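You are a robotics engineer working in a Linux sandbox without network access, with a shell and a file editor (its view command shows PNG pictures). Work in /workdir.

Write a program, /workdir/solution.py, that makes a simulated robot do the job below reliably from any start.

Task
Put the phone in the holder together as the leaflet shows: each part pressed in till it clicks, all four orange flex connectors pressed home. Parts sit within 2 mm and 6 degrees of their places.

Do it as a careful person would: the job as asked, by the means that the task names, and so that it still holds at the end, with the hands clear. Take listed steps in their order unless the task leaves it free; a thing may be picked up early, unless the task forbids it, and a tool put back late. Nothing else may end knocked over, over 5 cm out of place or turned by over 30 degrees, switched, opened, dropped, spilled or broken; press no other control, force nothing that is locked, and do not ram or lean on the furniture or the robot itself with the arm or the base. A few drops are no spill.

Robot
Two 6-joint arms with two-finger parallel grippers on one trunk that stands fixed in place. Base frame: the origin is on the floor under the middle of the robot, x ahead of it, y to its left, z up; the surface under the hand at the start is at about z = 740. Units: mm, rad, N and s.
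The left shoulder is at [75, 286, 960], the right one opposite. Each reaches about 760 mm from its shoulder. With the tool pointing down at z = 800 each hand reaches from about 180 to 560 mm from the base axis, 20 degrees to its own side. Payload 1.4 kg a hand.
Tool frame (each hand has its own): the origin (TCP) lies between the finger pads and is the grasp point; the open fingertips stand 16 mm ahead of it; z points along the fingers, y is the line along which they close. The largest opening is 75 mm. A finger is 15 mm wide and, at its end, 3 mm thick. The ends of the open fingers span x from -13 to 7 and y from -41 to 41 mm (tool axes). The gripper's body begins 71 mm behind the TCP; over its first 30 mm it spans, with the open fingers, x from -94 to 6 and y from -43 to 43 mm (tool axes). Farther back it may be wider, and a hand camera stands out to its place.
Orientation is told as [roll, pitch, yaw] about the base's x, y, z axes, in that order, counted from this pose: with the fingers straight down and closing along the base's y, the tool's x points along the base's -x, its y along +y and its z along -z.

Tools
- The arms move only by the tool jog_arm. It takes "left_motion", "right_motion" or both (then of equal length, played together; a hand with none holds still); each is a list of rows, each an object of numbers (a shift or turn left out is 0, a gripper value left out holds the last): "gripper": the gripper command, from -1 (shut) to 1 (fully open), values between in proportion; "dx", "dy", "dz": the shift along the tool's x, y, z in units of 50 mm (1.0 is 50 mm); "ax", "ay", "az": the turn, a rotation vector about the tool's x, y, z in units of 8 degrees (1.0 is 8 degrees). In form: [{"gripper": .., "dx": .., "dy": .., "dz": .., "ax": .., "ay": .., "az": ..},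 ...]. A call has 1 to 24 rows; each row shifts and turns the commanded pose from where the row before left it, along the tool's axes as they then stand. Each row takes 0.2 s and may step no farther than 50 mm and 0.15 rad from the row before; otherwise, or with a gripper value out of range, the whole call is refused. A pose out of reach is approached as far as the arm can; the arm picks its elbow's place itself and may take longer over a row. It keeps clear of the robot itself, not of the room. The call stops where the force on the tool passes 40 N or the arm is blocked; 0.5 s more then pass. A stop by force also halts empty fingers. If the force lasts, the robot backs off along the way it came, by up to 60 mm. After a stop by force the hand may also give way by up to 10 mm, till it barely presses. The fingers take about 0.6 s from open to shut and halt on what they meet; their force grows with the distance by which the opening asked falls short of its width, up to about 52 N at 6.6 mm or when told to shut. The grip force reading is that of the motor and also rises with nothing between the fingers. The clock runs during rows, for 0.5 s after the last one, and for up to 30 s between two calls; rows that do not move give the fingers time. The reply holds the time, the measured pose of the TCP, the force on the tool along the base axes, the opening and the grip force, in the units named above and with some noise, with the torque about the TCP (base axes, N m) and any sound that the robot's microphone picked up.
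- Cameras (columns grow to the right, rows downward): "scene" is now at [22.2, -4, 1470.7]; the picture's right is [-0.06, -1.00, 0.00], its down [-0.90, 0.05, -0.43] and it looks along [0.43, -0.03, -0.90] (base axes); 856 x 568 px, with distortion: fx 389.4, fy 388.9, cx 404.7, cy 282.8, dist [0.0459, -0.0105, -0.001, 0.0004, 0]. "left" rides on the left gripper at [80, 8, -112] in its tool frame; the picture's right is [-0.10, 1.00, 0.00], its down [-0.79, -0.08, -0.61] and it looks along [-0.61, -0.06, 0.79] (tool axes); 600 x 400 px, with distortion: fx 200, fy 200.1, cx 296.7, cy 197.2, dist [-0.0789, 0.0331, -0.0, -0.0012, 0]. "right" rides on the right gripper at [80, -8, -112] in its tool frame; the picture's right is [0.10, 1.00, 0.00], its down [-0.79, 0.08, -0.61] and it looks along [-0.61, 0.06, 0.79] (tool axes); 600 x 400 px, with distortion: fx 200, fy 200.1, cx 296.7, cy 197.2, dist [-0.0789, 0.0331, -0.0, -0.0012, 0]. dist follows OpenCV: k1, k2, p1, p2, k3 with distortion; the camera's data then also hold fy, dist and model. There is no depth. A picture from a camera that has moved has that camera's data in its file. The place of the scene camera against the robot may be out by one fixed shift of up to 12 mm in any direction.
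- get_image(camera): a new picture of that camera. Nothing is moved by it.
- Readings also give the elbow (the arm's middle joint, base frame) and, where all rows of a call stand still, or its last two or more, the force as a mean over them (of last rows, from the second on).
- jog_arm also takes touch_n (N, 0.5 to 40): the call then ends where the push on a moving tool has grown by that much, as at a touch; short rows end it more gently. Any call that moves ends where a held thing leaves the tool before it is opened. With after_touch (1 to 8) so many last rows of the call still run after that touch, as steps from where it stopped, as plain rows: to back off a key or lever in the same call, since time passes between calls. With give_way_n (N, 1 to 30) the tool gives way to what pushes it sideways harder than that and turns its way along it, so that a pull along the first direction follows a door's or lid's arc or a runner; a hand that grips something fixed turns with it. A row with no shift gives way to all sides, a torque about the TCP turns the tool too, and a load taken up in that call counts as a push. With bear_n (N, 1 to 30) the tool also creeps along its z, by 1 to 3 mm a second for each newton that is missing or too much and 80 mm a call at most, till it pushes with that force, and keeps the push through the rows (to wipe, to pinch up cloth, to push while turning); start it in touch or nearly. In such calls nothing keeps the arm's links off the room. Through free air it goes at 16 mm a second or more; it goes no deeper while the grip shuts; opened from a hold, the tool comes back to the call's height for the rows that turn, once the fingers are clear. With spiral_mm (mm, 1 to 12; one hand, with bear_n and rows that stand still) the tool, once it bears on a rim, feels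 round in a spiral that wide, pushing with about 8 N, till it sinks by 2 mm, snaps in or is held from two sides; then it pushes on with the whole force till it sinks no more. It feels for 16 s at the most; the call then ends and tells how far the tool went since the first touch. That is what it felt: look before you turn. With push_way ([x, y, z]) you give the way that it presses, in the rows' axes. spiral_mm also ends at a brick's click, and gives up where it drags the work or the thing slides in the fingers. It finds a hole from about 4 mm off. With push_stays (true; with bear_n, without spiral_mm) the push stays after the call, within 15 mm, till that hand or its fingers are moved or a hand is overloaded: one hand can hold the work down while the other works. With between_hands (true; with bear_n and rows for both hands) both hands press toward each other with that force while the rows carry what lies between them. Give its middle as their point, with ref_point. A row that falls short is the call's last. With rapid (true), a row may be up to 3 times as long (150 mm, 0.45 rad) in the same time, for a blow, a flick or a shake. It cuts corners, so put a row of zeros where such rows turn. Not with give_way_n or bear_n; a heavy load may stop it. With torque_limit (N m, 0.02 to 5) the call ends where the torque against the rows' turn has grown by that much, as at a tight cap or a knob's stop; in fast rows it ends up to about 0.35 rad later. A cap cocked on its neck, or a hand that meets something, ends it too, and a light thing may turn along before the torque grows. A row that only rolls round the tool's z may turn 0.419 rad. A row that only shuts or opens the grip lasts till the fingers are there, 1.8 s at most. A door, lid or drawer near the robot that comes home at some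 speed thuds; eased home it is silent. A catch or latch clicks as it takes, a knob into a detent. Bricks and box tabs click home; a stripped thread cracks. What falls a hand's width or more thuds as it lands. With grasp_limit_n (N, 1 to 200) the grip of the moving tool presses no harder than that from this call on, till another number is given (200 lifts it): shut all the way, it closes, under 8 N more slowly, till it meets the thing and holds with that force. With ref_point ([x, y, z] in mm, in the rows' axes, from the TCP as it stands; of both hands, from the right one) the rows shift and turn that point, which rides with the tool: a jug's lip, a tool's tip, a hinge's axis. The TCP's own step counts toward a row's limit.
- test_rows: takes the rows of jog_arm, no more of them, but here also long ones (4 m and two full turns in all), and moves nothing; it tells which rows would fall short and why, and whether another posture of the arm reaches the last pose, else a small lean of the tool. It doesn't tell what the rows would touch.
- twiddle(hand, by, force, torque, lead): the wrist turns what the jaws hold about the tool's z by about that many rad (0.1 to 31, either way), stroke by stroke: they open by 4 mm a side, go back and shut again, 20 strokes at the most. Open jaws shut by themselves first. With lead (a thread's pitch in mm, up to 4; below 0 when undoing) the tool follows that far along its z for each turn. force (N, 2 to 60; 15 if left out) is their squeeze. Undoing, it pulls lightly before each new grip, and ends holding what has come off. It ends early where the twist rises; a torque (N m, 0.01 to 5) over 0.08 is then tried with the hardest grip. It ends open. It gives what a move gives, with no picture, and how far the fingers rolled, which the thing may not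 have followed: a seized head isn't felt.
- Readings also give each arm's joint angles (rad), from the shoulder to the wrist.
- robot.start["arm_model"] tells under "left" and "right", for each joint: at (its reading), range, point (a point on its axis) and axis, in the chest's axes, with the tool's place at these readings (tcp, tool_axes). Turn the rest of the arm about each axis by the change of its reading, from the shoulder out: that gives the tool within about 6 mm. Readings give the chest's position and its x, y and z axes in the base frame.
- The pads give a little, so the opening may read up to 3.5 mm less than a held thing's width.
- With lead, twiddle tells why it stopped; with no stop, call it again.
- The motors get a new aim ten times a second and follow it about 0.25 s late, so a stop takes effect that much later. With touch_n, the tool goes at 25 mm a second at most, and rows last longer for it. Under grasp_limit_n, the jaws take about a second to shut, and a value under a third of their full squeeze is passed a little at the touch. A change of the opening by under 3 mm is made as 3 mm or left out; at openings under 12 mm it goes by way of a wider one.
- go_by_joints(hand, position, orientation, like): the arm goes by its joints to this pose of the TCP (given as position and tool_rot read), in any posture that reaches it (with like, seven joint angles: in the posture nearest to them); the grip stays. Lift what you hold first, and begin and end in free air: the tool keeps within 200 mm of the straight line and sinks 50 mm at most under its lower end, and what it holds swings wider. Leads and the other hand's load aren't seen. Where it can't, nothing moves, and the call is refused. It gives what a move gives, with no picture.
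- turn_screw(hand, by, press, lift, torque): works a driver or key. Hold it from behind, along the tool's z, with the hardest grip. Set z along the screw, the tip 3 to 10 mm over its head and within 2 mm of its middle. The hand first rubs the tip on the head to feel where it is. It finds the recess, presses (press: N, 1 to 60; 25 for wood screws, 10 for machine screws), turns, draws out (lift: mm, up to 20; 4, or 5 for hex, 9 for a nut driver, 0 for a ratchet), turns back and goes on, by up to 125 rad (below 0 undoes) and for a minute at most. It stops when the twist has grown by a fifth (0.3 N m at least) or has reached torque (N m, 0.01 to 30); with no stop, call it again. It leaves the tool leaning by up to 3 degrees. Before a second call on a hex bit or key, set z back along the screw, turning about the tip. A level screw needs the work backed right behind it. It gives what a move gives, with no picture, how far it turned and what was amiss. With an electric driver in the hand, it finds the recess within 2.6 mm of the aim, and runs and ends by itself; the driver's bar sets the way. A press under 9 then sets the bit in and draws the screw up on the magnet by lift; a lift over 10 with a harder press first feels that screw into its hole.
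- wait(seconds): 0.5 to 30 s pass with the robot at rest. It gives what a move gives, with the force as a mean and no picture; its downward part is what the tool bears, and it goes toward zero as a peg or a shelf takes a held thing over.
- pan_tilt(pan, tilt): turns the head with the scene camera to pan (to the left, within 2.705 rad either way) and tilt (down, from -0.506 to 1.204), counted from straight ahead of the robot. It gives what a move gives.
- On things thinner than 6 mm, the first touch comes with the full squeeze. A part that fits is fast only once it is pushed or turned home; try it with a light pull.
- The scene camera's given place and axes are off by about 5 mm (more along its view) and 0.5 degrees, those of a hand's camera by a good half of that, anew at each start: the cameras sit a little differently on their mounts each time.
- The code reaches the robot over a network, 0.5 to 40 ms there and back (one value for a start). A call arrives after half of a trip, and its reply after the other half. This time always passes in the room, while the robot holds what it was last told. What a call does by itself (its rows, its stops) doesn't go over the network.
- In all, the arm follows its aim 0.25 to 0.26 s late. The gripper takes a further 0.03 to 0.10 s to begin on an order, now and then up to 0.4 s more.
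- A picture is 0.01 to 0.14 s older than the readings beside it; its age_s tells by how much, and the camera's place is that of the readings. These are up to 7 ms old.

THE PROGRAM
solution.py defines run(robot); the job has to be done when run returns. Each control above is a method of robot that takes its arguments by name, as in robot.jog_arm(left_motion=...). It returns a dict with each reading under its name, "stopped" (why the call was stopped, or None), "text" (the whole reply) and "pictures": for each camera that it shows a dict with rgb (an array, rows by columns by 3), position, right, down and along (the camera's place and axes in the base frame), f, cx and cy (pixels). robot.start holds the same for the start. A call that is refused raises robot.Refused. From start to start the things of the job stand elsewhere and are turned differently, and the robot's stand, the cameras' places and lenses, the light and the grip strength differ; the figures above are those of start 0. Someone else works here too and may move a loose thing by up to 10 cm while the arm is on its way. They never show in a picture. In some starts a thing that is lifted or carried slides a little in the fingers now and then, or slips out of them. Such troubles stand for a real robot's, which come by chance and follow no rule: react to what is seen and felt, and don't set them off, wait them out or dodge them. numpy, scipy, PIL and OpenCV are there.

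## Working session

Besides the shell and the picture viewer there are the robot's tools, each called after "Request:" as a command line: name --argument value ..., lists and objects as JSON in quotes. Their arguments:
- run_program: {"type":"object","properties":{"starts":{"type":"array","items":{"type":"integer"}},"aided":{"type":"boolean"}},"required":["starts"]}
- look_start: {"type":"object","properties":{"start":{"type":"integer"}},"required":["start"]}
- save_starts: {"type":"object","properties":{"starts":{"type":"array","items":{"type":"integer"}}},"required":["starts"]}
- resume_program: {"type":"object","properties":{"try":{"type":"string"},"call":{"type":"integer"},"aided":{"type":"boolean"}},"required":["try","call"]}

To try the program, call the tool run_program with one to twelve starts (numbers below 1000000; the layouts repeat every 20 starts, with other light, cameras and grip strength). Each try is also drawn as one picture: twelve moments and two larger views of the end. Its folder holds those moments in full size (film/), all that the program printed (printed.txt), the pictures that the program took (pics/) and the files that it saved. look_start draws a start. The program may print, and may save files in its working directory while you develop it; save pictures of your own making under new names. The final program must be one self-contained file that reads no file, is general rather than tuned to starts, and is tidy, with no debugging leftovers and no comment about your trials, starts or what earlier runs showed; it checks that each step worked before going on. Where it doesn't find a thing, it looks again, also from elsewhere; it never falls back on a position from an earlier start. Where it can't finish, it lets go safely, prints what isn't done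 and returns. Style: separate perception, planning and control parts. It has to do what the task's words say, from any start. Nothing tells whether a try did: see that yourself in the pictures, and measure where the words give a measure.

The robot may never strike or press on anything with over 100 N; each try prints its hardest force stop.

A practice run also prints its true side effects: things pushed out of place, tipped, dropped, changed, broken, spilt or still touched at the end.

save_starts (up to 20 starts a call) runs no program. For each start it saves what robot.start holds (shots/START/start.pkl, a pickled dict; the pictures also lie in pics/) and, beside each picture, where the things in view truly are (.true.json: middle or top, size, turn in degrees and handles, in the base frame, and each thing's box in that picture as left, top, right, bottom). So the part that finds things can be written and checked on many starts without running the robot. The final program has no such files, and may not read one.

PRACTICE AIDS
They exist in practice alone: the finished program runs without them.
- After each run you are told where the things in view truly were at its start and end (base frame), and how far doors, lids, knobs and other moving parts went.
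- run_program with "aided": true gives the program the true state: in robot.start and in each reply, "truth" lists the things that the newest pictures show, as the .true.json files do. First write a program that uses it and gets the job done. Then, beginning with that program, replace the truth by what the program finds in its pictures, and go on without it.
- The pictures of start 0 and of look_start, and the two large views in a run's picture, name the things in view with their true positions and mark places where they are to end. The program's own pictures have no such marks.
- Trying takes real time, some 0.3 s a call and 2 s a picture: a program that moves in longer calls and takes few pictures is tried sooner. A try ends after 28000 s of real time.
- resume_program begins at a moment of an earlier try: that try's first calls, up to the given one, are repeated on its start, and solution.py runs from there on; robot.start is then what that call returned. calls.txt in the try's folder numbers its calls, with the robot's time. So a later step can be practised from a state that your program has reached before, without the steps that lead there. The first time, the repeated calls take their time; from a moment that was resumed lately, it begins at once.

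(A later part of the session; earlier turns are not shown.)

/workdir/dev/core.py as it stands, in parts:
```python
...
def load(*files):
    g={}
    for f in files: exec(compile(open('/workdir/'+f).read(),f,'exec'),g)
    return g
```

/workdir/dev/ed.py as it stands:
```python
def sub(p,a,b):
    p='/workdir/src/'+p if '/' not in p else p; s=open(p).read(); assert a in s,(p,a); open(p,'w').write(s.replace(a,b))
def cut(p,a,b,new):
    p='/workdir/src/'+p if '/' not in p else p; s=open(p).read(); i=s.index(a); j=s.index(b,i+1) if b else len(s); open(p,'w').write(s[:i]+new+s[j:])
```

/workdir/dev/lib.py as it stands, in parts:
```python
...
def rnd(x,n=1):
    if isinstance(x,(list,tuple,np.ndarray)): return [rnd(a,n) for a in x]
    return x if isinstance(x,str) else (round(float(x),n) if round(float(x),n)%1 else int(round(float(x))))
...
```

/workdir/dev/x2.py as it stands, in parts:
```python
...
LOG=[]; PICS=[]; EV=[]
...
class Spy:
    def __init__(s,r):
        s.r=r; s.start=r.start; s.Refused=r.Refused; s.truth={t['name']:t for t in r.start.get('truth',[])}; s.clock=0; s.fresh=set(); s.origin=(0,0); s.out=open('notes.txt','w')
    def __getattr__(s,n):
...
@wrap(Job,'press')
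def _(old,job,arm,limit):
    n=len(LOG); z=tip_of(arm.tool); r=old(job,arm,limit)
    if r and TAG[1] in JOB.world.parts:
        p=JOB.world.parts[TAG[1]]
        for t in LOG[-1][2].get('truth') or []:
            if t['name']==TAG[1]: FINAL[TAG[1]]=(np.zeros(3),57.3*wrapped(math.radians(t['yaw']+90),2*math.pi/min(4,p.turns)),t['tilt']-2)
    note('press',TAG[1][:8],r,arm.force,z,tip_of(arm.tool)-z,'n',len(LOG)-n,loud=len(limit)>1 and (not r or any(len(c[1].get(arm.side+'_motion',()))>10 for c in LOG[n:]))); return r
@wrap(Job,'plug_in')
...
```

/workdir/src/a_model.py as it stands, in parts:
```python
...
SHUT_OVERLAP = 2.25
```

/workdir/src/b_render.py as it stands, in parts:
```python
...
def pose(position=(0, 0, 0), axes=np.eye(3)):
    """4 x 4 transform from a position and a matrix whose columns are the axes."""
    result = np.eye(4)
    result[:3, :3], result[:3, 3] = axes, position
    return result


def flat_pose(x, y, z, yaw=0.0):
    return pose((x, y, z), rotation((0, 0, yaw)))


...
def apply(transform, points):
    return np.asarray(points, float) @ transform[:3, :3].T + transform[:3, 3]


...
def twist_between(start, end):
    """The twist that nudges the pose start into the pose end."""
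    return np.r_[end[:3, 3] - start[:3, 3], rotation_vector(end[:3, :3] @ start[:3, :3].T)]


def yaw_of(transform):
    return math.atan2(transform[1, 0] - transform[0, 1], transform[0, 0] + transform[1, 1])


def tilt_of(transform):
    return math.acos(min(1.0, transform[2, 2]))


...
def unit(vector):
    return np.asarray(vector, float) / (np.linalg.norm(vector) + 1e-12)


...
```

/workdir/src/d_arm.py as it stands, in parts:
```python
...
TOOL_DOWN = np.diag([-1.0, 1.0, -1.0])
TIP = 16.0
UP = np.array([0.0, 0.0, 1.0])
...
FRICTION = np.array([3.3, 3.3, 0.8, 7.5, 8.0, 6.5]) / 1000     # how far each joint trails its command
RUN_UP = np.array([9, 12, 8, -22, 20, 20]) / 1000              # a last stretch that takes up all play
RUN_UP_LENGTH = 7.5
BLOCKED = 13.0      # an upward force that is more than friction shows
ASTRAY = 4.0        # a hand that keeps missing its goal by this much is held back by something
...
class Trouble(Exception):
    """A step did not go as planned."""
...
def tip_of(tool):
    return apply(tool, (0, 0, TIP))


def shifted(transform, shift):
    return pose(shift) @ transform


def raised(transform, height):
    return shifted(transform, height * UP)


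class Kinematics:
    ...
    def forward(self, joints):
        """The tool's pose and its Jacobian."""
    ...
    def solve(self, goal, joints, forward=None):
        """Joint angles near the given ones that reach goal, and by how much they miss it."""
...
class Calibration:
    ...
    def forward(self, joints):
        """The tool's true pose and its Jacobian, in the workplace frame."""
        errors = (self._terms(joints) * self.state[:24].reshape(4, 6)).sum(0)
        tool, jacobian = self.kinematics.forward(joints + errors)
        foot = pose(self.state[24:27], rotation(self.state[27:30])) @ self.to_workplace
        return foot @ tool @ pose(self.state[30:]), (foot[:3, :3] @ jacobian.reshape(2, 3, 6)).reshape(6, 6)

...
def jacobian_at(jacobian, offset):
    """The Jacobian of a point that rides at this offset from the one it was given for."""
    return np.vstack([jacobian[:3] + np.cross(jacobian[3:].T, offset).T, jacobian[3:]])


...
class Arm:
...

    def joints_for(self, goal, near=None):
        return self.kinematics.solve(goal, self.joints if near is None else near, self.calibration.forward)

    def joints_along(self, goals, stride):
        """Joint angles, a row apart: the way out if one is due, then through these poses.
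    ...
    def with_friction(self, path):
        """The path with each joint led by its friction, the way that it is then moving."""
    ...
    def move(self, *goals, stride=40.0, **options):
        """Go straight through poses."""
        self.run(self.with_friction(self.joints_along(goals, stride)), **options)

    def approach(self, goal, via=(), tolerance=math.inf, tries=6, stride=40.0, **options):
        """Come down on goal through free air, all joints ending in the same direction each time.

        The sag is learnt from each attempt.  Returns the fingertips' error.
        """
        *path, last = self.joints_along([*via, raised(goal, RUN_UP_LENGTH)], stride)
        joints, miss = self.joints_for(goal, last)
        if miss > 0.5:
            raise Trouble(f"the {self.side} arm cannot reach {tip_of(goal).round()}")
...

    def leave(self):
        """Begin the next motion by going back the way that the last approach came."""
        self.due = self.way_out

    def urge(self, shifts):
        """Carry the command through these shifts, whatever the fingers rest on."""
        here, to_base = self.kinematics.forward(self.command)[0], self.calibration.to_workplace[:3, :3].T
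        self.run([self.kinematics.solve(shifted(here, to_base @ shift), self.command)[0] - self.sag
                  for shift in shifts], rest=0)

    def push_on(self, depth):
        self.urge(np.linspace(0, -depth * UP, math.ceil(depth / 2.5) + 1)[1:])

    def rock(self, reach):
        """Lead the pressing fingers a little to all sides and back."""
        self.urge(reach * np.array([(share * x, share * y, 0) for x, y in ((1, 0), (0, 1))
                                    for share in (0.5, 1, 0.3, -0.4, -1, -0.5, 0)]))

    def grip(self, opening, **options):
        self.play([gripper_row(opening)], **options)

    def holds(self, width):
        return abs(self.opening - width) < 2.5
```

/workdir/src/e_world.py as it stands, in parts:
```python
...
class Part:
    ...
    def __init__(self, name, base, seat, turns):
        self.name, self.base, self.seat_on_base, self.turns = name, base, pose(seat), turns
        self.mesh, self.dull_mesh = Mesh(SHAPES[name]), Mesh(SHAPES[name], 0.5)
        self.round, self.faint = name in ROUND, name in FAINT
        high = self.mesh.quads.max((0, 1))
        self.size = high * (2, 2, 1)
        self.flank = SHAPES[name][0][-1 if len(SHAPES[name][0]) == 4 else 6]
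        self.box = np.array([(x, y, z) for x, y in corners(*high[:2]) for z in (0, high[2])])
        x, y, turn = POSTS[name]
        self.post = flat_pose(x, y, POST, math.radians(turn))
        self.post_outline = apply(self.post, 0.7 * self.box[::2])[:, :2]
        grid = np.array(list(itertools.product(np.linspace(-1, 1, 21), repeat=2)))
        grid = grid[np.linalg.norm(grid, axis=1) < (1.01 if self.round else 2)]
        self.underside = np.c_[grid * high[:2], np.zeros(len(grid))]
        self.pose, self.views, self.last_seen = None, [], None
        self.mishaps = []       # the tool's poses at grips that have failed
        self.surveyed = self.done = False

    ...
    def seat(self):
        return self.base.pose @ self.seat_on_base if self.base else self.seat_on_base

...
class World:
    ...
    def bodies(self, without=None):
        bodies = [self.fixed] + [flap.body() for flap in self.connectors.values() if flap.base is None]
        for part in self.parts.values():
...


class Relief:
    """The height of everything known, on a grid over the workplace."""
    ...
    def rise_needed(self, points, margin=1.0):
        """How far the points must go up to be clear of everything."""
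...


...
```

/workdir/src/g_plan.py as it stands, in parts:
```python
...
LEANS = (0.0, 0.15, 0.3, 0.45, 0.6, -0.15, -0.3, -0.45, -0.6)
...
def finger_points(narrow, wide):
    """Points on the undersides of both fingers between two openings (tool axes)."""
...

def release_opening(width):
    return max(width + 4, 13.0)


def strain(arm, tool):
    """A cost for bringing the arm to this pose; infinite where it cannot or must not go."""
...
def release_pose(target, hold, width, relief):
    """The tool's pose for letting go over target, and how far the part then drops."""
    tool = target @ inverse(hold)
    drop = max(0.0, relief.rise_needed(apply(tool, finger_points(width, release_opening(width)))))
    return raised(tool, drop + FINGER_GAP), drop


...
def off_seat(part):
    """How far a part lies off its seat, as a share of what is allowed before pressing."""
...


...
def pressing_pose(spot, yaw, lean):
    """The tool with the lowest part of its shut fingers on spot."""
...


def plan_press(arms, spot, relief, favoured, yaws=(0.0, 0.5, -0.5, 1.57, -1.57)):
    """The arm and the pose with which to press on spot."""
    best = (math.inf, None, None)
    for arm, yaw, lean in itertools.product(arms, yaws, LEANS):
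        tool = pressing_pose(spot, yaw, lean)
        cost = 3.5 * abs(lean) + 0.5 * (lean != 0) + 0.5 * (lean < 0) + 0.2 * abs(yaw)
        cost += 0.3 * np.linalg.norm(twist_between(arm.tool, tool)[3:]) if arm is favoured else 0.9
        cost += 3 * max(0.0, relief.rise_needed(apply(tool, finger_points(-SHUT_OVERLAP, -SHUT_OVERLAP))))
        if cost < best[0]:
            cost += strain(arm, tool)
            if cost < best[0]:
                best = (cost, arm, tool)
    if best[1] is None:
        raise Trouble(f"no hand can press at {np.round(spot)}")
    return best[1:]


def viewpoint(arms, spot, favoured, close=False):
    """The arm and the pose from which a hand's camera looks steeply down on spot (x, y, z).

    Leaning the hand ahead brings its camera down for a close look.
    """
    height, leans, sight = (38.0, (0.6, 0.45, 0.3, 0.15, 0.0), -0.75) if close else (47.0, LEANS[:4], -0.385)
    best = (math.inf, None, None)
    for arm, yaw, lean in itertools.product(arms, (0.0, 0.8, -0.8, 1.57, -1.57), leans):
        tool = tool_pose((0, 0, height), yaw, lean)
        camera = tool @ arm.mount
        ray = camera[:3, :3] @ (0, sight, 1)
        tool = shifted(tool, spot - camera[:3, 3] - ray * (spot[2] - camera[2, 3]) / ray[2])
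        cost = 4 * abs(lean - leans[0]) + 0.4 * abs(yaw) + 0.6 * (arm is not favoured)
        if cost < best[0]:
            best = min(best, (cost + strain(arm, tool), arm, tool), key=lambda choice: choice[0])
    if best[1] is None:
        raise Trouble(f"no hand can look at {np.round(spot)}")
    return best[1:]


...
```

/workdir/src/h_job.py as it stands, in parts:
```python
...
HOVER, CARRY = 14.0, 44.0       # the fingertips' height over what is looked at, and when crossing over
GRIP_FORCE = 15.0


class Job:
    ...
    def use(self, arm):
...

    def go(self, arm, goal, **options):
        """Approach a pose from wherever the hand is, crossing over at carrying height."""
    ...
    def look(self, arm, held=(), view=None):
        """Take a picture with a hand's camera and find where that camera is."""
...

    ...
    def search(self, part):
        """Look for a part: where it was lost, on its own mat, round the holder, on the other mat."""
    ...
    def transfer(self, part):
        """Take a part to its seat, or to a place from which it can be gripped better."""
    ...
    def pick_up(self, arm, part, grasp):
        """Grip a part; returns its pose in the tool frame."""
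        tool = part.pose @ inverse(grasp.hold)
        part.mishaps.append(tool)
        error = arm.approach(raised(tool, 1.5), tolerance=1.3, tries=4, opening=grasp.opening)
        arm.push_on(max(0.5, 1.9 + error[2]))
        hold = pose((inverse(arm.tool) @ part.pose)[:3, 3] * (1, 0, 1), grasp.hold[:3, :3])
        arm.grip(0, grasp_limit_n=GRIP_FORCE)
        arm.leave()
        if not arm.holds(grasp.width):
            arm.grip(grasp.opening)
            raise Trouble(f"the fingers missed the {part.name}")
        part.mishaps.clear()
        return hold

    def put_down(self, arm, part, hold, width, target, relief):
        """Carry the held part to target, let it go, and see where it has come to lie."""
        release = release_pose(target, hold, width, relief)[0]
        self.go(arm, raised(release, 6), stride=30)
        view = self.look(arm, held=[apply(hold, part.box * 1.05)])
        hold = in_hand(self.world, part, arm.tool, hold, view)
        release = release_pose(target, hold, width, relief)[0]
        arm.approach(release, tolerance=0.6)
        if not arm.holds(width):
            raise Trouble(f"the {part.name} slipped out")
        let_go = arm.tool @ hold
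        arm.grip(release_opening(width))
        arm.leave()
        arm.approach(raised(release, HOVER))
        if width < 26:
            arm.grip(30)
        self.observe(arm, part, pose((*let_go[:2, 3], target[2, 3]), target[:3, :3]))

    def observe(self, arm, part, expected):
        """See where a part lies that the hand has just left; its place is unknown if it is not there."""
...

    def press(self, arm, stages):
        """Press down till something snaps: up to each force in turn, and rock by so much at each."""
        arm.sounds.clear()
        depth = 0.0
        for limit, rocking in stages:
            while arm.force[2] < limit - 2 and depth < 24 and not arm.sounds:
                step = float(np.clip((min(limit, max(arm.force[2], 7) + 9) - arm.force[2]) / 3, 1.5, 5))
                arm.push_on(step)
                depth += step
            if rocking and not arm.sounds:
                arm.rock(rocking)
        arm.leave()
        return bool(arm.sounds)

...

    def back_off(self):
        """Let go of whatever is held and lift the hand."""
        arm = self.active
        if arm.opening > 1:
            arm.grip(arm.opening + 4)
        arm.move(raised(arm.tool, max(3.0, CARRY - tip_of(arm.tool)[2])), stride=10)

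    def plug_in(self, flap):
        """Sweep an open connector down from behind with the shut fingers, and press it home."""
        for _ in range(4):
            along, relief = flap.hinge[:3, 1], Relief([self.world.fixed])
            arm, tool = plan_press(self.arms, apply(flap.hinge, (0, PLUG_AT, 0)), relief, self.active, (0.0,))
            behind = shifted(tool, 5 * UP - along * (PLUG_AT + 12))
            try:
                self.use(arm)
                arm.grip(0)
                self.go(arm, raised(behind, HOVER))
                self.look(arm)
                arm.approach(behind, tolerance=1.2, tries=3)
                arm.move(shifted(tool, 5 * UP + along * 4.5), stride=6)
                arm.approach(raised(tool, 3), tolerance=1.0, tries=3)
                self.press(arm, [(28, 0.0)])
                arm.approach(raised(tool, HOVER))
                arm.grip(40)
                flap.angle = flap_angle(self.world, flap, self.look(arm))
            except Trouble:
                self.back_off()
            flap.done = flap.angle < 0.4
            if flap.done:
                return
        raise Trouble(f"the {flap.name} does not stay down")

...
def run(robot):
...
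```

```bash
cd /workdir/dev && cat > k2.py <<'E'
from lib import *
out=pickle.load(open(glob.glob('/workdir/runs/'+sys.argv[1]+'*/k.pkl')[0],'rb'))
p0=None
for tag,qc,q,F,M,(T,J) in out:
    if p0 is None: p0=tip_of(T);q0=q;d0=qc-q
    print(tag if isinstance(tag,str) else rnd(list(tag),3),np.round((qc-q-d0)*1000),np.round((q-q0)*1000),np.round(F),M,np.round(tip_of(T)-p0,1))
print(np.round(jacobian_at(J,TIP*T[:3,2]),2))
E
python k2.py 028
```

```text
free [0. 0. 0. 0. 0. 0.] [0. 0. 0. 0. 0. 0.] [1. 0. 3.] [-0.03  0.07 -0.03] [0. 0. 0.]
push [-0.  1.  4. -9. -1. -0.] [ 0.  7. -2.  0.  1.  0.] [-2.  1.  9.] [-0.03 -0.12 -0.05] [-0.4  0.2 -1.5]
push [  2.   7.   5. -18.   0.   0.] [-2.  8. -2.  1. -0. -0.] [-0.  0. 15.] [ 0.04 -0.18 -0.02] [-0.6  0.9 -1.8]
push [  3.   9.  11. -32.  -0.   1.] [-3. 13. -7.  6.  0. -1.] [-1.  1. 22.] [ 0.1  -0.29 -0.05] [-0.7  1.4 -2.3]
push [  1.  13.  13. -43.  -1.  -1.] [-1. 17. -8.  8.  1.  1.] [-0. -0. 27.] [ 0.1  -0.36 -0.04] [-2.   1.1 -3.1]
[3, 0.04] [ 1. 12. 13. -8.  1. -1.] [-1. 18. -8. 14. -1.  1.] [ 3. -0. 22.] [ 0.08 -0.25 -0.1 ] [-3.7  1.5 -3.2]
[3, 0.08] [-1. 11. 15. 21. -2. -2.] [  1.  19. -10.  24.   2.   2.] [ 7. -0. 20.] [ 0.03 -0.2  -0.08] [-5.6  2.1 -2.8]
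[3, 0.12] [-0. 10. 17. 57. -1. -4.] [  0.  20. -12.  28.   1.   4.] [ 4. -0. 16.] [ 0.   -0.32 -0.06] [-5.8  2.  -2.5]
[3, 0.16] [ -4.  12.  12.  98.  -8. -14.] [ 4. 17. -7. 27.  8. 14.] [10. -1. 16.] [-0.02 -0.26 -0.08] [-7.   2.2 -2.6]
[3, 0.08] [ -1.   6.  22.  12.  -7. -13.] [  1.  24. -18.  33.   7.  13.] [ 5. -1. 20.] [ 0.1  -0.29 -0.04] [-5.1  2.3 -2.7]
[3, 0] [ -0.   6.  24. -58.  -5. -13.] [  0.  24. -20.  23.   5.  13.] [ 2. -1. 23.] [ 0.13 -0.19  0.  ] [-2.1  1.  -3. ]
[3, -0.04] [ -2.  11.  19. -86.  -6. -13.] [  2.  19. -14.  11.   6.  13.] [ 2.  1. 25.] [ 0.12 -0.21  0.03] [-0.4  0.2 -2.8]
[3, -0.08] [  -2.   15.   13. -116.   -5.  -13.] [ 2. 15. -8.  2.  5. 13.] [-2.  2. 28.] [ 0.11 -0.18  0.06] [-0.  -0.2 -3. ]
[3, -0.12] [  -3.   15.   15. -157.   -7.  -14.] [  3.  15. -10.   2.   7.  14.] [-3.  4. 28.] [ 0.13 -0.21  0.1 ] [ 0.7 -0.4 -2.8]
[3, -0.16] [  -2.   14.   14. -194.   -5.  -13.] [  2.  16. -10.  -1.   5.  13.] [-6.  4. 33.] [ 0.09 -0.24  0.14] [ 1.  -0.4 -3.2]
[3, -0.08] [  -4.   11.   20. -125.   -8.  -12.] [  4.  19. -16.  10.   8.  12.] [-3.  4. 29.] [ 0.07 -0.28  0.05] [ 0.1 -0.2 -2.9]
[3, 0] [ -4.   6.  24. -55.  -8. -13.] [  4.  24. -19.  20.   8.  13.] [ 1.  2. 27.] [ 0.13 -0.32  0.04] [-1.7  0.3 -3.2]
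[4, 0.04] [ -3.  12.  13. -48.  27. -12.] [ 3. 18. -8. 13. 13. 12.] [ 2. -1. 25.] [ 0.02 -0.15 -0.07] [-3.   2.2 -3.5]
[4, 0.08] [ -7.  12.  16. -48.  52. -19.] [  7.  18. -11.  14.  28.  19.] [ 2. -2. 26.] [-0.09 -0.22  0.  ] [-1.6  2.9 -3.4]
[4, 0.12] [ -6.  13.  16. -48.  88. -19.] [  6.  17. -11.  14.  32.  19.] [ 0. -3. 25.] [-0.15 -0.13  0.01] [-1.   3.9 -3.2]
[4, 0.16] [ -9.  11.  19. -51. 119. -23.] [  9.  19. -14.  16.  41.  23.] [-2. -4. 26.] [-0.21 -0.1  -0.08] [-0.5  4.2 -3.3]
[4, 0.08] [ -7.  11.  15. -49.  47. -23.] [  7.  19. -10.  14.  33.  23.] [ 0. -5. 25.] [ 0.09 -0.13 -0.05] [-2.1  3.9 -3.8]
[4, 0] [ -3.  11.  15. -51. -12. -14.] [  3.  19. -10.  17.  12.  14.] [ 2. -1. 26.] [ 0.15 -0.27 -0.01] [-3.4  1.9 -3.3]
[4, -0.04] [ -3.  11.  15. -50. -41. -12.] [  3.  19. -10.  15.   1.  12.] [ 4.  1. 24.] [ 0.21 -0.23  0.06] [-3.7  0.1 -3.1]
[4, -0.08] [  3.   7.  18. -53. -67.  -4.] [ -3.  22. -13.  18. -13.   4.] [ 2.  5. 29.] [ 0.28 -0.4   0.07] [-3.9 -0.4 -3.2]
[4, -0.12] [   4.   10.   15.  -47. -101.    2.] [ -4.  20. -11.  12. -19.  -2.] [ 3.  6. 25.] [ 0.36 -0.26  0.14] [-3.2 -1.2 -2.9]
[4, -0.16] [   4.   11.   18.  -49. -137.    3.] [ -4.  19. -13.  15. -23.  -3.] [ 5.  9. 24.] [ 0.44 -0.31  0.11] [-3.  -2.  -2.3]
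[4, -0.08] [  5.  11.  18. -48. -61.   5.] [ -5.  19. -14.  13. -19.  -5.] [ 3.  4. 24.] [ 0.21 -0.26  0.06] [-1.9 -1.1 -2.3]
[4, 0] [ -4.  12.  18. -47.  -6.  -5.] [  4.  18. -14.  13.   6.   5.] [ 3.  1. 22.] [ 0.06 -0.13 -0.07] [-1.   0.2 -2.5]
[0, 0.003] [ -1.  12.  18. -47.  -6.  -6.] [  4.  18. -13.  13.   6.   6.] [ 3.  2. 23.] [ 0.05 -0.2  -0.03] [-1.4  0.3 -2.8]
[0, 0.006] [  2.  14.  12. -44.  -7.  -4.] [ 4. 16. -7.  9.  7.  4.] [ 3.  2. 24.] [ 0.08 -0.2  -0.01] [-2.6  0.7 -3. ]
[0, 0.009] [  4.  12.  14. -45.  -8.  -5.] [ 5. 17. -9. 11.  8.  5.] [ 1.  3. 27.] [ 0.04 -0.28 -0.01] [-2.7  0.6 -3.2]
[0, 0.012] [  5.   7.  23. -55. -10.  -6.] [  7.  23. -18.  21.  10.   6.] [ 1.  2. 27.] [ 0.08 -0.32  0.03] [-2.3  0.5 -3.1]
[0, 0.006] [ -0.   8.  20. -55. -11.  -4.] [  6.  22. -15.  21.  11.   4.] [ 2. -0. 24.] [ 0.2  -0.22  0.02] [-3.3  1.2 -3.3]
[0, 0] [ -1.   9.  17. -50.  -8.  -5.] [  1.  21. -12.  16.   8.   5.] [ 4. -1. 24.] [ 0.12 -0.22 -0.03] [-2.8  2.  -3.5]
[0, -0.003] [ -1.  12.  15. -47.  -5.  -4.] [ -2.  18. -11.  12.   5.   4.] [ 3. -0. 23.] [ 0.13 -0.22 -0.02] [-1.7  2.1 -3. ]
[0, -0.006] [ -2.  11.  14. -49.  -4.  -3.] [-4. 18. -9. 14.  4.  3.] [ 3. -1. 24.] [ 0.12 -0.24 -0.06] [-2.7  2.6 -3.2]
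[0, -0.009] [ -4.  12.  13. -48.  -2.  -4.] [-5. 18. -8. 13.  2.  4.] [ 1. -1. 24.] [ 0.13 -0.21 -0.05] [-2.7  2.7 -3.1]
[0, -0.012] [ -3.   9.  18. -50.   2.  -3.] [ -9.  21. -13.  15.  -2.   3.] [ 0. -1. 27.] [ 0.1  -0.35 -0.11] [-1.8  2.8 -3.3]
[0, -0.006] [ -2.   9.  16. -51.   2.  -5.] [ -4.  21. -12.  17.  -2.   5.] [ 2.  0. 25.] [ 0.13 -0.26 -0.05] [-3.   1.7 -3.2]
[0, 0] [ -3.  13.  12. -46.  -6.  -8.] [ 3. 17. -7. 12.  6.  8.] [ 3.  2. 24.] [ 0.09 -0.19  0.  ] [-3.4  1.1 -3.3]
[5, 0.025] [ -2.  12.  13. -47.  -6.  11.] [ 2. 18. -9. 13.  6. 14.] [ 2.  1. 25.] [ 0.08 -0.23 -0.16] [-3.2  1.  -3.3]
[5, 0.05] [ -2.  12.  13. -48. -10.  11.] [ 2. 17. -9. 14. 10. 39.] [ 2.  1. 25.] [ 0.07 -0.26 -0.13] [-2.9  0.6 -3.1]
[5, 0.075] [ -1.  12.  12. -48. -12.  14.] [ 1. 18. -8. 14. 12. 61.] [ 1.  2. 28.] [ 0.05 -0.33 -0.13] [-3.1  0.4 -3.3]
[5, 0.1] [ -2.  13.  10. -48. -15.  13.] [ 2. 17. -5. 14. 15. 87.] [ 1.  2. 28.] [ 0.11 -0.32 -0.14] [-3.8 -0.  -3.4]
[5, 0.05] [ -1.  11.  13. -51. -13. -19.] [ 1. 19. -9. 17. 13. 69.] [ 1.  2. 27.] [ 0.16 -0.26  0.09] [-3.6  0.3 -3.4]
[5, 0] [  0.  10.  15. -51.  -5. -23.] [ -0.  20. -10.  16.   5.  23.] [ 1.  1. 27.] [ 0.16 -0.24  0.07] [-3.3  1.2 -3.3]
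[5, -0.025] [ -2.   9.  16. -52.  -4. -24.] [  2.  21. -12.  17.   4.  -1.] [ 3.  2. 26.] [ 0.06 -0.22  0.11] [-3.7  1.4 -3.4]
[5, -0.05] [ -4.   9.  19. -49.  -3. -26.] [  4.  21. -14.  14.   3. -24.] [ 2. -0. 25.] [ 0.13 -0.23  0.07] [-2.1  1.3 -3.2]
[5, -0.075] [ -2.  10.  16. -48.   2. -27.] [  2.  20. -11.  14.  -2. -48.] [ 3. -1. 24.] [ 0.14 -0.26  0.12] [-2.9  2.3 -3.4]
[5, -0.1] [ -2.   8.  18. -49.   6. -24.] [  2.  22. -14.  15.  -6. -76.] [ 1. -0. 25.] [ 0.17 -0.26  0.11] [-2.8  2.5 -3.4]
[5, -0.05] [ -3.  13.  13. -42.   3.   6.] [  3.  17.  -8.   7.  -3. -56.] [ 2.  1. 26.] [ 0.06 -0.21 -0.14] [-2.   1.8 -3.1]
[5, 0] [ -3.  13.  16. -45.  -4.   7.] [  3.  17. -12.  10.   4.  -7.] [-0.  1. 26.] [ 0.07 -0.3  -0.17] [-1.2  0.6 -2.7]
[[-116.24 -208.28 -417.51 -240.02   61.07   -1.05]
 [-260.93   74.74  149.81   86.12  171.    -43.96]
 [   0.   -264.91 -122.5    45.01  -21.23    1.54]
 [   0.      0.34    0.34    0.34    0.94    0.03]
 [   0.      0.94    0.94    0.94   -0.34    0.03]
 [  -1.      0.     -0.      0.     -0.01    1.  ]]
```

```bash
cd /workdir/runs && grep -c "press" 02[0-3]*/notes.txt | tr '\n' ' '; echo; grep " press .* False" 02[0-3]*/notes.txt | grep -v "display\|fingerpr\|port con\|battery " | sed 's/notes.txt//' | cut -c1-130; echo; grep -h " press .* True" 023*/notes.txt | awk '{print $5, $NF}' | sort | awk '{a[$1]=a[$1]" "$2} END{for(k in a) print k, a[k]}'
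```

```text
020_start121/notes.txt:24 020_start180/notes.txt:0 021_start102/notes.txt:1 021_start104/notes.txt:21 021_start107/notes.txt:20 021_start108/notes.txt:10 021_start109/notes.txt:20 021_start171/notes.txt:2 023_start202/notes.txt:20 023_start205/notes.txt:8 023_start206/notes.txt:20 023_start208/notes.txt:20 023_start210/notes.txt:20 023_start211/notes.txt:26 
020_start121/:428 c244 p48 press tin shie False [-5.8 0.3 26.9] [19.6 54.3 23.1] [-0.5 2.7 -6.5] n 8
020_start121/:751 c423 p77 press earphone False [-9.4 3.8 26.2] [24.7 -70.1 26.6] [1.1 1.6 -9.2] n 8
020_start121/:771 c438 p78 press earphone False [-4.7 0.8 27.7] [26 -71 24.9] [0.4 2.3 -7.5] n 8
020_start121/:812 c468 p82 press earphone False [-6.3 2.7 26.1] [25.7 -71.8 25.7] [1.8 1.8 -7.7] n 8
021_start104/:207 c128 p28 press earpiece False [-1.6 0.6 25.8] [24 75.8 24.6] [1 2.4 -7.9] n 10
023_start211/:725 c377 p71 press vibratio False [-10.1 -4.7 26.8] [32.4 -58.2 25.3] [1.6 -2.2 -7.2] n 11
023_start211/:768 c401 p74 press vibratio False [-0.8 1.4 26.7] [27.7 -63.2 24.6] [-0.8 1 -7.6] n 11
023_start211/:914 c467 p89 press vibratio False [-2.1 1 29.3] [31 -55.3 23.8] [-0.4 2.6 -8.1] n 13
023_start211/:994 c514 p95 press earphone False [-7.5 -6 25.5] [25.8 -72.2 27.1] [0.8 -2.3 -8.2] n 12
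023_start211/:1016 c530 p96 press earphone False [-8.9 -3.9 26.8] [26.6 -70.8 26.3] [0.5 -2.7 -7.7] n 11
023_start211/:1094 c573 p105 press earphone False [-1.3 0.2 25] [26.2 -69.4 25.6] [0.2 1.5 -8] n 11

light  2 2 2 2 2 3
camera  4 4 4 5 6
tin  2 2 3 3 3 3
loudspea  1 2 2 2 3
logic  3 3 3 4 4 4
earpiece  2 3 3 3 3 4
speaker  4 4 5 5 5
main  2 2 2 3 3 3
vibratio  3 3 3 6 7
copper  2 2 2 2 2 3
wide-ang  2 2 2 2 3 3
pouch  3 3 4 5 5
port  3 3 4 4 5
selfie  2 2 2 2 2 3
earphone  2 2 2 2 3
brass  2 2 2 3 3
```

```bash
cd /workdir && cp -r src /tmp/src_v22 && cd dev && cat > /tmp/e1.py <<'E'
import sys; sys.path.insert(0,'/workdir/dev')
from ed import *
sub('d_arm.py','''RUN_UP = np.array(''','''STIFFNESS = np.array([230, 470, 280, 12, 10.5, 10])            # N m for each radian that a joint is held back
RUN_UP = np.array(''')
cut('d_arm.py','    def approach(self','    def leave(self','''    def approach(self, goal, via=(), tolerance=math.inf, stride=40.0, **options):
        """Come down on goal through free air, all joints ending in the same direction each time.

        The sag is learnt from each attempt, and each is judged a little more leniently than the
        one before.  Returns the fingertips' error.
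        """
        *path, last = self.joints_along([*via, raised(goal, RUN_UP_LENGTH)], stride)
        joints, miss = self.joints_for(goal, last)
        if miss > 0.5:
            raise Trouble(f"the {self.side} arm cannot reach {tip_of(goal).round()}")
        levers = self.levers(joints)
        run_up = RUN_UP + np.linalg.pinv(levers) @ (-RUN_UP_LENGTH * UP - levers @ RUN_UP)
        lead, path = FRICTION * np.sign(RUN_UP), self.with_friction(path)
        self.way_out, sag, misses = [joints - run_up * share for share in (0.3, 1)], self.sag, 0
        for attempt in range(24):
            self.run(path + [joints + lead - run_up * share for share in (1, 1, 2 / 3, 1 / 3, 0)], **options)
            error = tip_of(self.tool) - tip_of(goal)
            if self.force[2] > BLOCKED and error[2] > 0.5:
                self.sag = sag
                raise Trouble(f"the {self.side} hand has come down on something")
            if self.force[2] < BLOCKED:
                trust = 0.9 if np.linalg.norm(error) > (3 if attempt else 2) else 0.35 if attempt > 1 else 0.5
                self.sag = self.sag + (joints - self.joints) * trust
            else:
                self.sag = self.sag - 0.25 * run_up
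            if np.linalg.norm(error * (1, 1, 0.55)) < tolerance * (1 + 0.09 * attempt):
                return error
            misses += np.linalg.norm(error) > ASTRAY
            if misses > 3:
                break
            path = self.with_friction(self.way_out)
        self.sag, self.command = sag, self.joints + sag
        raise Trouble(f"the {self.side} hand does not get to {tip_of(goal).round()}")

''')
sub('d_arm.py','''    def joints_for(self''','''    def levers(self, joints):
        """How the fingertips move with each joint."""
        tool, jacobian = self.calibration.forward(joints)
        return jacobian_at(jacobian, TIP * tool[:3, 2])[:3]

    def joints_for(self''')
cut('d_arm.py','    def urge(self','    def grip(self','''    def push_on(self, depth):
        """Carry the command straight down, whatever the fingers meet."""
        here = self.kinematics.forward(self.command)[0]
        self.run([self.kinematics.solve(raised(here, -step), self.command)[0] - self.sag
                  for step in np.linspace(0, depth, math.ceil(depth / 2.5) + 1)[1:]], rest=0)

    def bear(self, *forces):
        """Push on what the fingertips rest on with each of these forces in turn."""
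        give = self.levers(self.joints) / 1000 / STIFFNESS
        self.run([self.joints + force @ give for force in forces], rest=0)

''')
sub('g_plan.py','''def release_opening(width):
    return max(width + 4, 13.0)
''','''def least_opening(width):
    return max(width + 4, 13.0)


def release_opening(tool, width, relief):
    """How wide the fingers can open at this pose to let go."""
    roomy = [width + room for room in (7, 10)
             if relief.rise_needed(apply(tool, finger_points(width, width + room)), 1.5) < -0.5]
    return min(max([least_opening(width), *roomy]), 75.0)
''')
sub('g_plan.py','finger_points(width, release_opening(width))','finger_points(width, least_opening(width))')
cut('g_plan.py','def plan_press(','def viewpoint','''def plan_press(arms, spot, relief, favoured, yaws=(0.0, 0.5, -0.5, 1.57, -1.57), lean_cost=3.5, failed=()):
    """The arm and the pose with which to press on spot; poses like those that failed are shunned."""
    best = (math.inf, None, None)
    for arm, yaw, lean in itertools.product(arms, yaws, LEANS):
        tool = pressing_pose(spot, yaw, lean)
        cost = lean_cost * abs(lean) + 0.5 * (lean != 0) + 0.5 * (lean < 0) + 0.2 * abs(yaw)
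        cost += 0.3 * np.linalg.norm(twist_between(arm.tool, tool)[3:]) if arm is favoured else 0.9
        cost += 3 * max(0.0, relief.rise_needed(apply(tool, finger_points(-SHUT_OVERLAP, -SHUT_OVERLAP))))
        cost += 0.7 * sum(np.linalg.norm(twist_between(other, tool)[3:]) < 0.35 for other in failed)
        if cost < best[0]:
            cost += strain(arm, tool)
            if cost < best[0]:
                best = (cost, arm, tool)
    if best[1] is None:
        raise Trouble(f"no hand can press at {np.round(spot)}")
    return best[1:]


''')
sub('h_job.py',"tolerance=1.3, tries=4, opening","tolerance=1.3, opening")
sub('h_job.py',"arm.approach(release, tolerance=0.6)","arm.approach(release, tolerance=0.65)")
sub('h_job.py',"arm.grip(release_opening(width))","arm.grip(release_opening(release, width, relief))")
sub('h_job.py',"tolerance=1.2, tries=3","tolerance=1.3")
sub('h_job.py',"tolerance=1.0, tries=3)\n                self.press(arm, [(28, 0.0)])","tolerance=1.1)\n                self.press(arm, 4.5, [(28, 0.0)])")
cut('h_job.py','    def press(self','    def back_off','''    def press(self, arm, gap, stages):
        """Press down till something snaps: up to each force in turn, with a share of it to all sides."""
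        arm.sounds.clear()
        arm.touch_down(gap)
        force = 7.0
        for limit, sway in stages:
            while arm.force[2] < limit - 2 and force < limit + 10 and not arm.sounds:
                force += min(7.0, limit - arm.force[2])
                arm.bear(-force * UP)
            if sway and not arm.sounds:
                arm.bear(*[force * np.array([sway * x, sway * y, -1]) for x, y in SWAYS for _ in range(2)])
        arm.leave()
        return bool(arm.sounds)

    def put_fingers_over(self, part):
        """Bring a shut hand to just over the middle of a part; returns the arm and its pose in touch."""
        top = apply(part.pose, (0, 0, part.size[2] if part.flank > 1.5 else part.flank + 1.2))
        arm, tool = plan_press(self.arms, top, Relief(self.world.bodies(part)), self.active,
                               lean_cost=6.0 if part.small else 3.5, failed=part.failed_presses)
        self.use(arm)
        arm.grip(0)
        if np.linalg.norm(twist_between(arm.tool, tool) * (1, 1, 0, 100, 100, 100)) > 35:
            self.go(arm, raised(tool, HOVER))
            self.look(arm)
        error = self.go(arm, raised(tool, 2), tolerance=0.8 if part.small else 1.3)
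        return arm, tool, 2 + error[2]

    def lift_and_observe(self, arm, tool, part, expected):
        arm.approach(raised(tool, HOVER))
        arm.grip(40)
        self.observe(arm, part, expected)

    def press_home(self, part):
        arm, tool, gap = self.put_fingers_over(part)
        part.done = self.press(arm, gap, [(18 if part.small else 25, 0.2), (31, 0.2)])
        if part.done:
            part.pose = flat_pose(*part.pose[:2, 3], part.seat[2, 3], yaw_of(part.pose))
        else:
            part.failed_presses.append(tool)
            self.lift_and_observe(arm, tool, part, part.pose)

    def drag(self, part):
        """Slide a part that cannot be gripped towards its seat, under the shut fingers."""
        way = (part.seat - part.pose)[:3, 3] * (1, 1, 0)
        arm, tool, gap = self.put_fingers_over(part)
        arm.touch_down(gap)
        arm.bear(-DRAG_FORCE * UP)
        start, moved = tip_of(arm.tool), 0.0
        for pull in np.arange(0.1, 1.0, 0.04) * DRAG_FORCE:
            arm.bear(pull * unit(way) - DRAG_FORCE * UP)
            moved = (tip_of(arm.tool) - start) @ unit(way) - pull * FLEX
            if moved > np.linalg.norm(way) - 0.5 or arm.force[2] < 0:
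                break
        arm.bear(-DRAG_FORCE * UP)
        arm.move(raised(arm.tool, RUN_UP_LENGTH))
        self.lift_and_observe(arm, tool, part, shifted(part.pose, moved * unit(way)))

    def fit_in(self, part):
        """Bring a part to its seat and press it home, starting over from wherever it gets to."""
        failure, transfers, presses = None, 0, 0
        for _ in range(30):
            try:
                if part.pose is None:
                    self.search(part)
                elif presses < 3 and off_seat(part) < (1.0 if transfers < 3 else 1.3):
                    presses += 1
                    self.press_home(part)
                elif part.name == DRAG_TEST and transfers:
                    self.drag(part)
                else:
                    transfers, presses = transfers + 1, 0
                    self.transfer(part)
            except Trouble as trouble:
                failure = trouble
                self.back_off()
            if part.done:
                return
        raise failure or Trouble(f"the {part.name} does not click home")

''')
sub('h_job.py','GRIP_FORCE = 15.0\n','''GRIP_FORCE, DRAG_FORCE = 15.0, 10.0
FLEX = 0.35                     # how far the readings give (mm) for each newton on the fingertips
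SWAYS = [(1, 0), (-1, 0), (0, 1), (0, -1), (0, 0)]
DRAG_TEST = None
''')
sub('d_arm.py','    def bear(self','''    def touch_down(self, gap):
        """Go down till the fingertips rest lightly on what lies about gap below them."""
        for step in (gap + 1.5, 1.5, 1.5, 1.5):
            before = tip_of(self.tool)[2]
            self.push_on(step)
            if self.force[2] > 8 or before - tip_of(self.tool)[2] < step - 1.2:
                return

    def bear(self''')
sub('e_world.py','''        self.mishaps = []       # the tool's poses at grips that have failed
''','''        self.mishaps, self.failed_presses = [], []      # the tool's poses at grips and presses that failed
''')
sub('e_world.py','''        self.flank =''','''        self.small = self.size[:2].max() < 24
        self.flank =''')
sub('/workdir/dev/x2.py',"def _(old,job,arm,limit):\n    n=len(LOG); z=tip_of(arm.tool); r=old(job,arm,limit)","def _(old,job,arm,gap,limit):\n    n=len(LOG); z=tip_of(arm.tool); r=old(job,arm,gap,limit)")
sub('/workdir/dev/x2.py',"any(len(c[1].get(arm.side+'_motion',()))>10 for c in LOG[n:])","any(len(c[1].get(arm.side+'_motion',()))>8 for c in LOG[n:])")
sub('/workdir/dev/x2.py',"tip_of(arm.tool)-z,'n'","tip_of(arm.tool)-z,arm.side[0],f'{tilt_of(arm.tool@pose(axes=TOOL_DOWN)):.2f}','n'")
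E
python /tmp/e1.py && cd .. && grep -n "tries" src/*.py; cat > dev/x7.py <<'E'
ORDER=['light sensor','selfie camera','earpiece','vibration motor','earphone jack']
E
./mk.sh dev/x2.py dev/x7.py; grep -n "def tilt_of" -A3 src/*.py
```

```text
src/b_render.py:47:def tilt_of(transform):
src/b_render.py-48-    return math.acos(min(1.0, transform[2, 2]))
src/b_render.py-49-
src/b_render.py-50-
```

Request:
run_program --starts '[211,121,104]' --aided true

```text
start 211: the program ran to its end; ended at 364 s after 174 calls; force stops 0; side effects: none; picture: runs/029_start211/film.png
truly, at the start (base frame, mm): light sensor middle [361.0, 375.0, 752.0], turned -85.0 degrees; logic board middle [521.0, 270.0, 751.0], turned -94.0 degrees; copper shield middle [416.0, 260.0, 751.0], turned -61.0 degrees; tin shield middle [438.0, 298.0, 744.0], turned -82.0 degrees; main camera middle [460.0, 389.0, 745.0], turned -58.0 degrees; port board middle [365.0, -56.0, 752.0], turned -83.0 degrees; brass shield middle [430.0, -174.0, 744.0], turned -73.0 degrees; vibration motor middle [364.0, -187.0, 752.0], turned -90.0 degrees; loudspeaker middle [433.0, -78.0, 745.0], turned -104.0 degrees; pouch battery middle [515.0, -88.0, 752.0], turned -88.0 degrees; camera cover middle [528.0, 380.0, 750.0], turned -87.0 degrees; speaker cover middle [518.0, -187.0, 750.0], turned -94.0 degrees; phone frame middle [476.0, 100.0, 757.0], turned -90.0 degrees
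truly, at the end (base frame, mm): selfie camera middle [476.0, 176.0, 759.0], turned -90.0 degrees; earpiece middle [496.0, 176.0, 759.0], turned -87.0 degrees; light sensor middle [457.0, 176.0, 759.0], turned -90.0 degrees; logic board middle [521.0, 270.0, 751.0], turned -94.0 degrees; copper shield middle [416.0, 260.0, 751.0], turned -61.0 degrees; tin shield middle [438.0, 298.0, 744.0], turned -82.0 degrees; main camera middle [460.0, 389.0, 745.0], turned -58.0 degrees; wide-angle camera middle [464.0, 325.0, 752.0], turned -95.0 degrees; port board middle [365.0, -56.0, 752.0], turned -83.0 degrees; brass shield middle [430.0, -174.0, 744.0], turned -73.0 degrees; vibration motor middle [504.0, 42.0, 759.0], turned -86.0 degrees; loudspeaker middle [433.0, -78.0, 745.0], turned -104.0 degrees; earphone jack middle [498.0, 28.0, 759.0], turned -89.0 degrees; pouch battery middle [515.0, -88.0, 752.0], turned -88.0 degrees; camera cover middle [528.0, 380.0, 750.0], turned -87.0 degrees; speaker cover middle [518.0, -187.0, 750.0], turned -94.0 degrees
truly, parts that move: display connector turns from 0 (shut) to 125 (open) degrees: 120 at the start, 120 to 120 on the way, 120 at the end; fingerprint connector turns from 0 (shut) to 125 (open) degrees: 120 at the start, 120 to 120 on the way, 120 at the end; pouch battery connector turns from 0 (shut) to 125 (open) degrees: 95 at the start, 95 to 95 on the way, 95 at the end
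152 c80 p19 GONE earpiece T[0.6 0.3 -0] y-5 t38/40
164 c83 p20 GONE earpiece T[-43.4 -7.6 -0.9] y75 t38/0
364 c174 p36 FINAL unseen ['logic', 'tin s', 'coppe', 'wide-', 'main ', 'port ', 'brass', 'louds', 'pouch', 'speak', 'camer'] earpi [-0.1 0.2 0.6] y3 t0 vibra [
done 5 0 clock 364 calls 174 pics 37 real 516 cpu 86

start 121: the program ran to its end; ended at 471 s after 237 calls; force stops 1, the hardest at 40 N; side effects: none; picture: runs/029_start121/film.png
truly, at the start (base frame, mm): logic board middle [571.0, 270.0, 751.0], turned -94.0 degrees; copper shield middle [449.0, 283.0, 744.0], turned -90.0 degrees; tin shield middle [488.0, 344.0, 744.0], turned -77.0 degrees; main camera middle [510.0, 294.0, 745.0], turned -62.0 degrees; port board middle [414.0, -88.0, 745.0], turned -80.0 degrees; brass shield middle [489.0, -65.0, 744.0], turned -125.0 degrees; loudspeaker middle [487.0, -104.0, 745.0], turned -77.0 degrees; pouch battery middle [568.0, -83.0, 752.0], turned -87.0 degrees; camera cover middle [572.0, 379.0, 750.0], turned -89.0 degrees; speaker cover middle [568.0, -187.0, 750.0], turned -94.0 degrees; round cell middle [408.0, -430.0, 752.0], turned -90.0 degrees; round cell middle [408.0, -530.0, 752.0], turned 90.0 degrees; round cell middle [457.0, -430.0, 752.0], turned 90.0 degrees; round cell middle [457.0, -530.0, 752.0], turned -90.0 degrees; round cell middle [507.0, -430.0, 752.0], turned -90.0 degrees; round cell middle [507.0, -530.0, 752.0], turned 90.0 degrees
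truly, at the end (base frame, mm): selfie camera middle [526.0, 176.0, 759.0], turned -91.0 degrees; earpiece middle [546.0, 176.0, 759.0], turned -89.0 degrees; logic board middle [571.0, 270.0, 751.0], turned -94.0 degrees; copper shield middle [449.0, 283.0, 744.0], turned -90.0 degrees; tin shield middle [488.0, 344.0, 744.0], turned -77.0 degrees; main camera middle [510.0, 294.0, 745.0], turned -62.0 degrees; port board middle [414.0, -88.0, 745.0], turned -80.0 degrees; brass shield middle [489.0, -65.0, 744.0], turned -125.0 degrees; vibration motor middle [554.0, 42.0, 759.0], turned -90.0 degrees; loudspeaker middle [487.0, -104.0, 745.0], turned -77.0 degrees; earphone jack middle [548.0, 28.0, 759.0], turned -89.0 degrees; pouch battery middle [568.0, -83.0, 752.0], turned -87.0 degrees; camera cover middle [572.0, 379.0, 750.0], turned -89.0 degrees; speaker cover middle [568.0, -187.0, 750.0], turned -94.0 degrees; round cell middle [408.0, -430.0, 752.0], turned -90.0 degrees; round cell middle [457.0, -430.0, 752.0], turned 90.0 degrees
truly, parts that move: fingerprint connector turns from 0 (shut) to 125 (open) degrees: 120 at the start, 120 to 120 on the way, 120 at the end; display connector turns from 0 (shut) to 125 (open) degrees: 120 at the start, 120 to 120 on the way, 120 at the end; port connector turns from 0 (shut) to 125 (open) degrees: 120 at the start, 120 to 120 on the way, 120 at the end; pouch battery connector turns from 0 (shut) to 125 (open) degrees: 95 at the start, 95 to 95 on the way, 95 at the end
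332 c155 p34 TROUBLE the fingers missed the earphone jack
348 c164 p37 search earphone jack ['earph'] [-99.4 -294.1 3] T[0.4 0.1 0] y-0 t0/0
393 c190 p41 >> stopped in row 11 (left hand): the force on the tool passed its limit at 40 N (the readings are from after the stop); the commanded pose is now 
393 c190 p41 TROUBLE the left arm stopped: stopped in row 11 (left hand): the force on the tool passed its limit at 40 N (the readings are from after the stop);
404 c196 p41 TROUBLE the left hand does not get to [ 26. -72.  26.]
421 c208 p41 press earphone False [-5.2 4.2 36.1] [25.7 -72.3 25.3] [-11 4.7 -18.1] l 0.41 n 8
432 c217 p43 TROUBLE the fingers missed the earphone jack
443 c225 p46 search earphone jack ['earph'] [21.5 -72 18.2] T[0.5 0 -0.2] y1 t0/0
466 c234 p47 press earphone True [-1.1 -0.3 19.4] [26.2 -74.2 27.4] [-4 5.1 -9.9] l 0.42 n 4
471 c237 p47 FINAL unseen ['logic', 'tin s', 'coppe', 'wide-', 'main ', 'port ', 'brass', 'louds', 'pouch', 'speak', 'camer']
done 5 0 clock 471 calls 237 pics 48 real 679 cpu 86

start 104: the program ran to its end; ended at 319 s after 162 calls; force stops 0; side effects: none; picture: runs/029_start104/film.png
truly, at the start (base frame, mm): earpiece middle [446.0, 214.0, 745.0], turned -120.0 degrees; logic board middle [515.0, 121.0, 751.0], turned -98.0 degrees; copper shield middle [403.0, 110.0, 749.0], turned -82.0 degrees; tin shield middle [438.0, 141.0, 744.0], turned -84.0 degrees; main camera middle [502.0, 171.0, 745.0], turned -65.0 degrees; wide-angle camera middle [464.0, 175.0, 752.0], turned -95.0 degrees; port board middle [364.0, -223.0, 752.0], turned -80.0 degrees; brass shield middle [368.0, -306.0, 744.0], turned -129.0 degrees; vibration motor middle [364.0, -337.0, 752.0], turned -90.0 degrees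; loudspeaker middle [407.0, -234.0, 745.0], turned -80.0 degrees; pouch battery middle [518.0, -233.0, 752.0], turned -87.0 degrees; camera cover middle [528.0, 230.0, 750.0], turned -87.0 degrees; speaker cover middle [518.0, -337.0, 750.0], turned -94.0 degrees; phone frame middle [476.0, -50.0, 757.0], turned -90.0 degrees; display connector middle [480.0, -22.0, 765.0], turned to 120.0 degrees (shut 0.0, open 125.0)
truly, at the end (base frame, mm): selfie camera middle [476.0, 26.0, 759.0], turned -90.0 degrees; earpiece middle [496.0, 26.0, 759.0], turned -87.0 degrees; light sensor middle [457.0, 26.0, 759.0], turned -90.0 degrees; logic board middle [515.0, 121.0, 751.0], turned -98.0 degrees; copper shield middle [403.0, 110.0, 749.0], turned -82.0 degrees; tin shield middle [438.0, 141.0, 744.0], turned -84.0 degrees; main camera middle [502.0, 171.0, 745.0], turned -65.0 degrees; wide-angle camera middle [464.0, 175.0, 752.0], turned -95.0 degrees; port board middle [364.0, -223.0, 752.0], turned -80.0 degrees; brass shield middle [368.0, -306.0, 744.0], turned -129.0 degrees; loudspeaker middle [407.0, -234.0, 745.0], turned -80.0 degrees; pouch battery middle [518.0, -233.0, 752.0], turned -87.0 degrees; camera cover middle [528.0, 230.0, 750.0], turned -87.0 degrees; speaker cover middle [518.0, -337.0, 750.0], turned -94.0 degrees; round cell middle [358.0, -580.0, 752.0], turned -90.0 degrees; round cell middle [407.0, -580.0, 752.0], turned 90.0 degrees
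truly, parts that move: display connector turns from 0 (shut) to 125 (open) degrees: 120 at the start, 120 to 120 on the way, 120 at the end; fingerprint connector turns from 0 (shut) to 125 (open) degrees: 120 at the start, 120 to 120 on the way, 120 at the end; port connector turns from 0 (shut) to 125 (open) degrees: 120 at the start, 120 to 120 on the way, 120 at the end
203 c109 p25 press earpiece True [-2.2 2.1 18] [24.8 76.1 24.1] [-2.5 3 -5.4] l 0.29 n 4
318 c162 p35 FINAL unseen ['logic', 'tin s', 'coppe', 'wide-', 'main ', 'port ', 'brass', 'louds', 'pouch', 'speak', 'camer'] earpi [-0.1 0.2 0.6] y3 t0
done 5 0 clock 318 calls 162 pics 36 real 446 cpu 68
```

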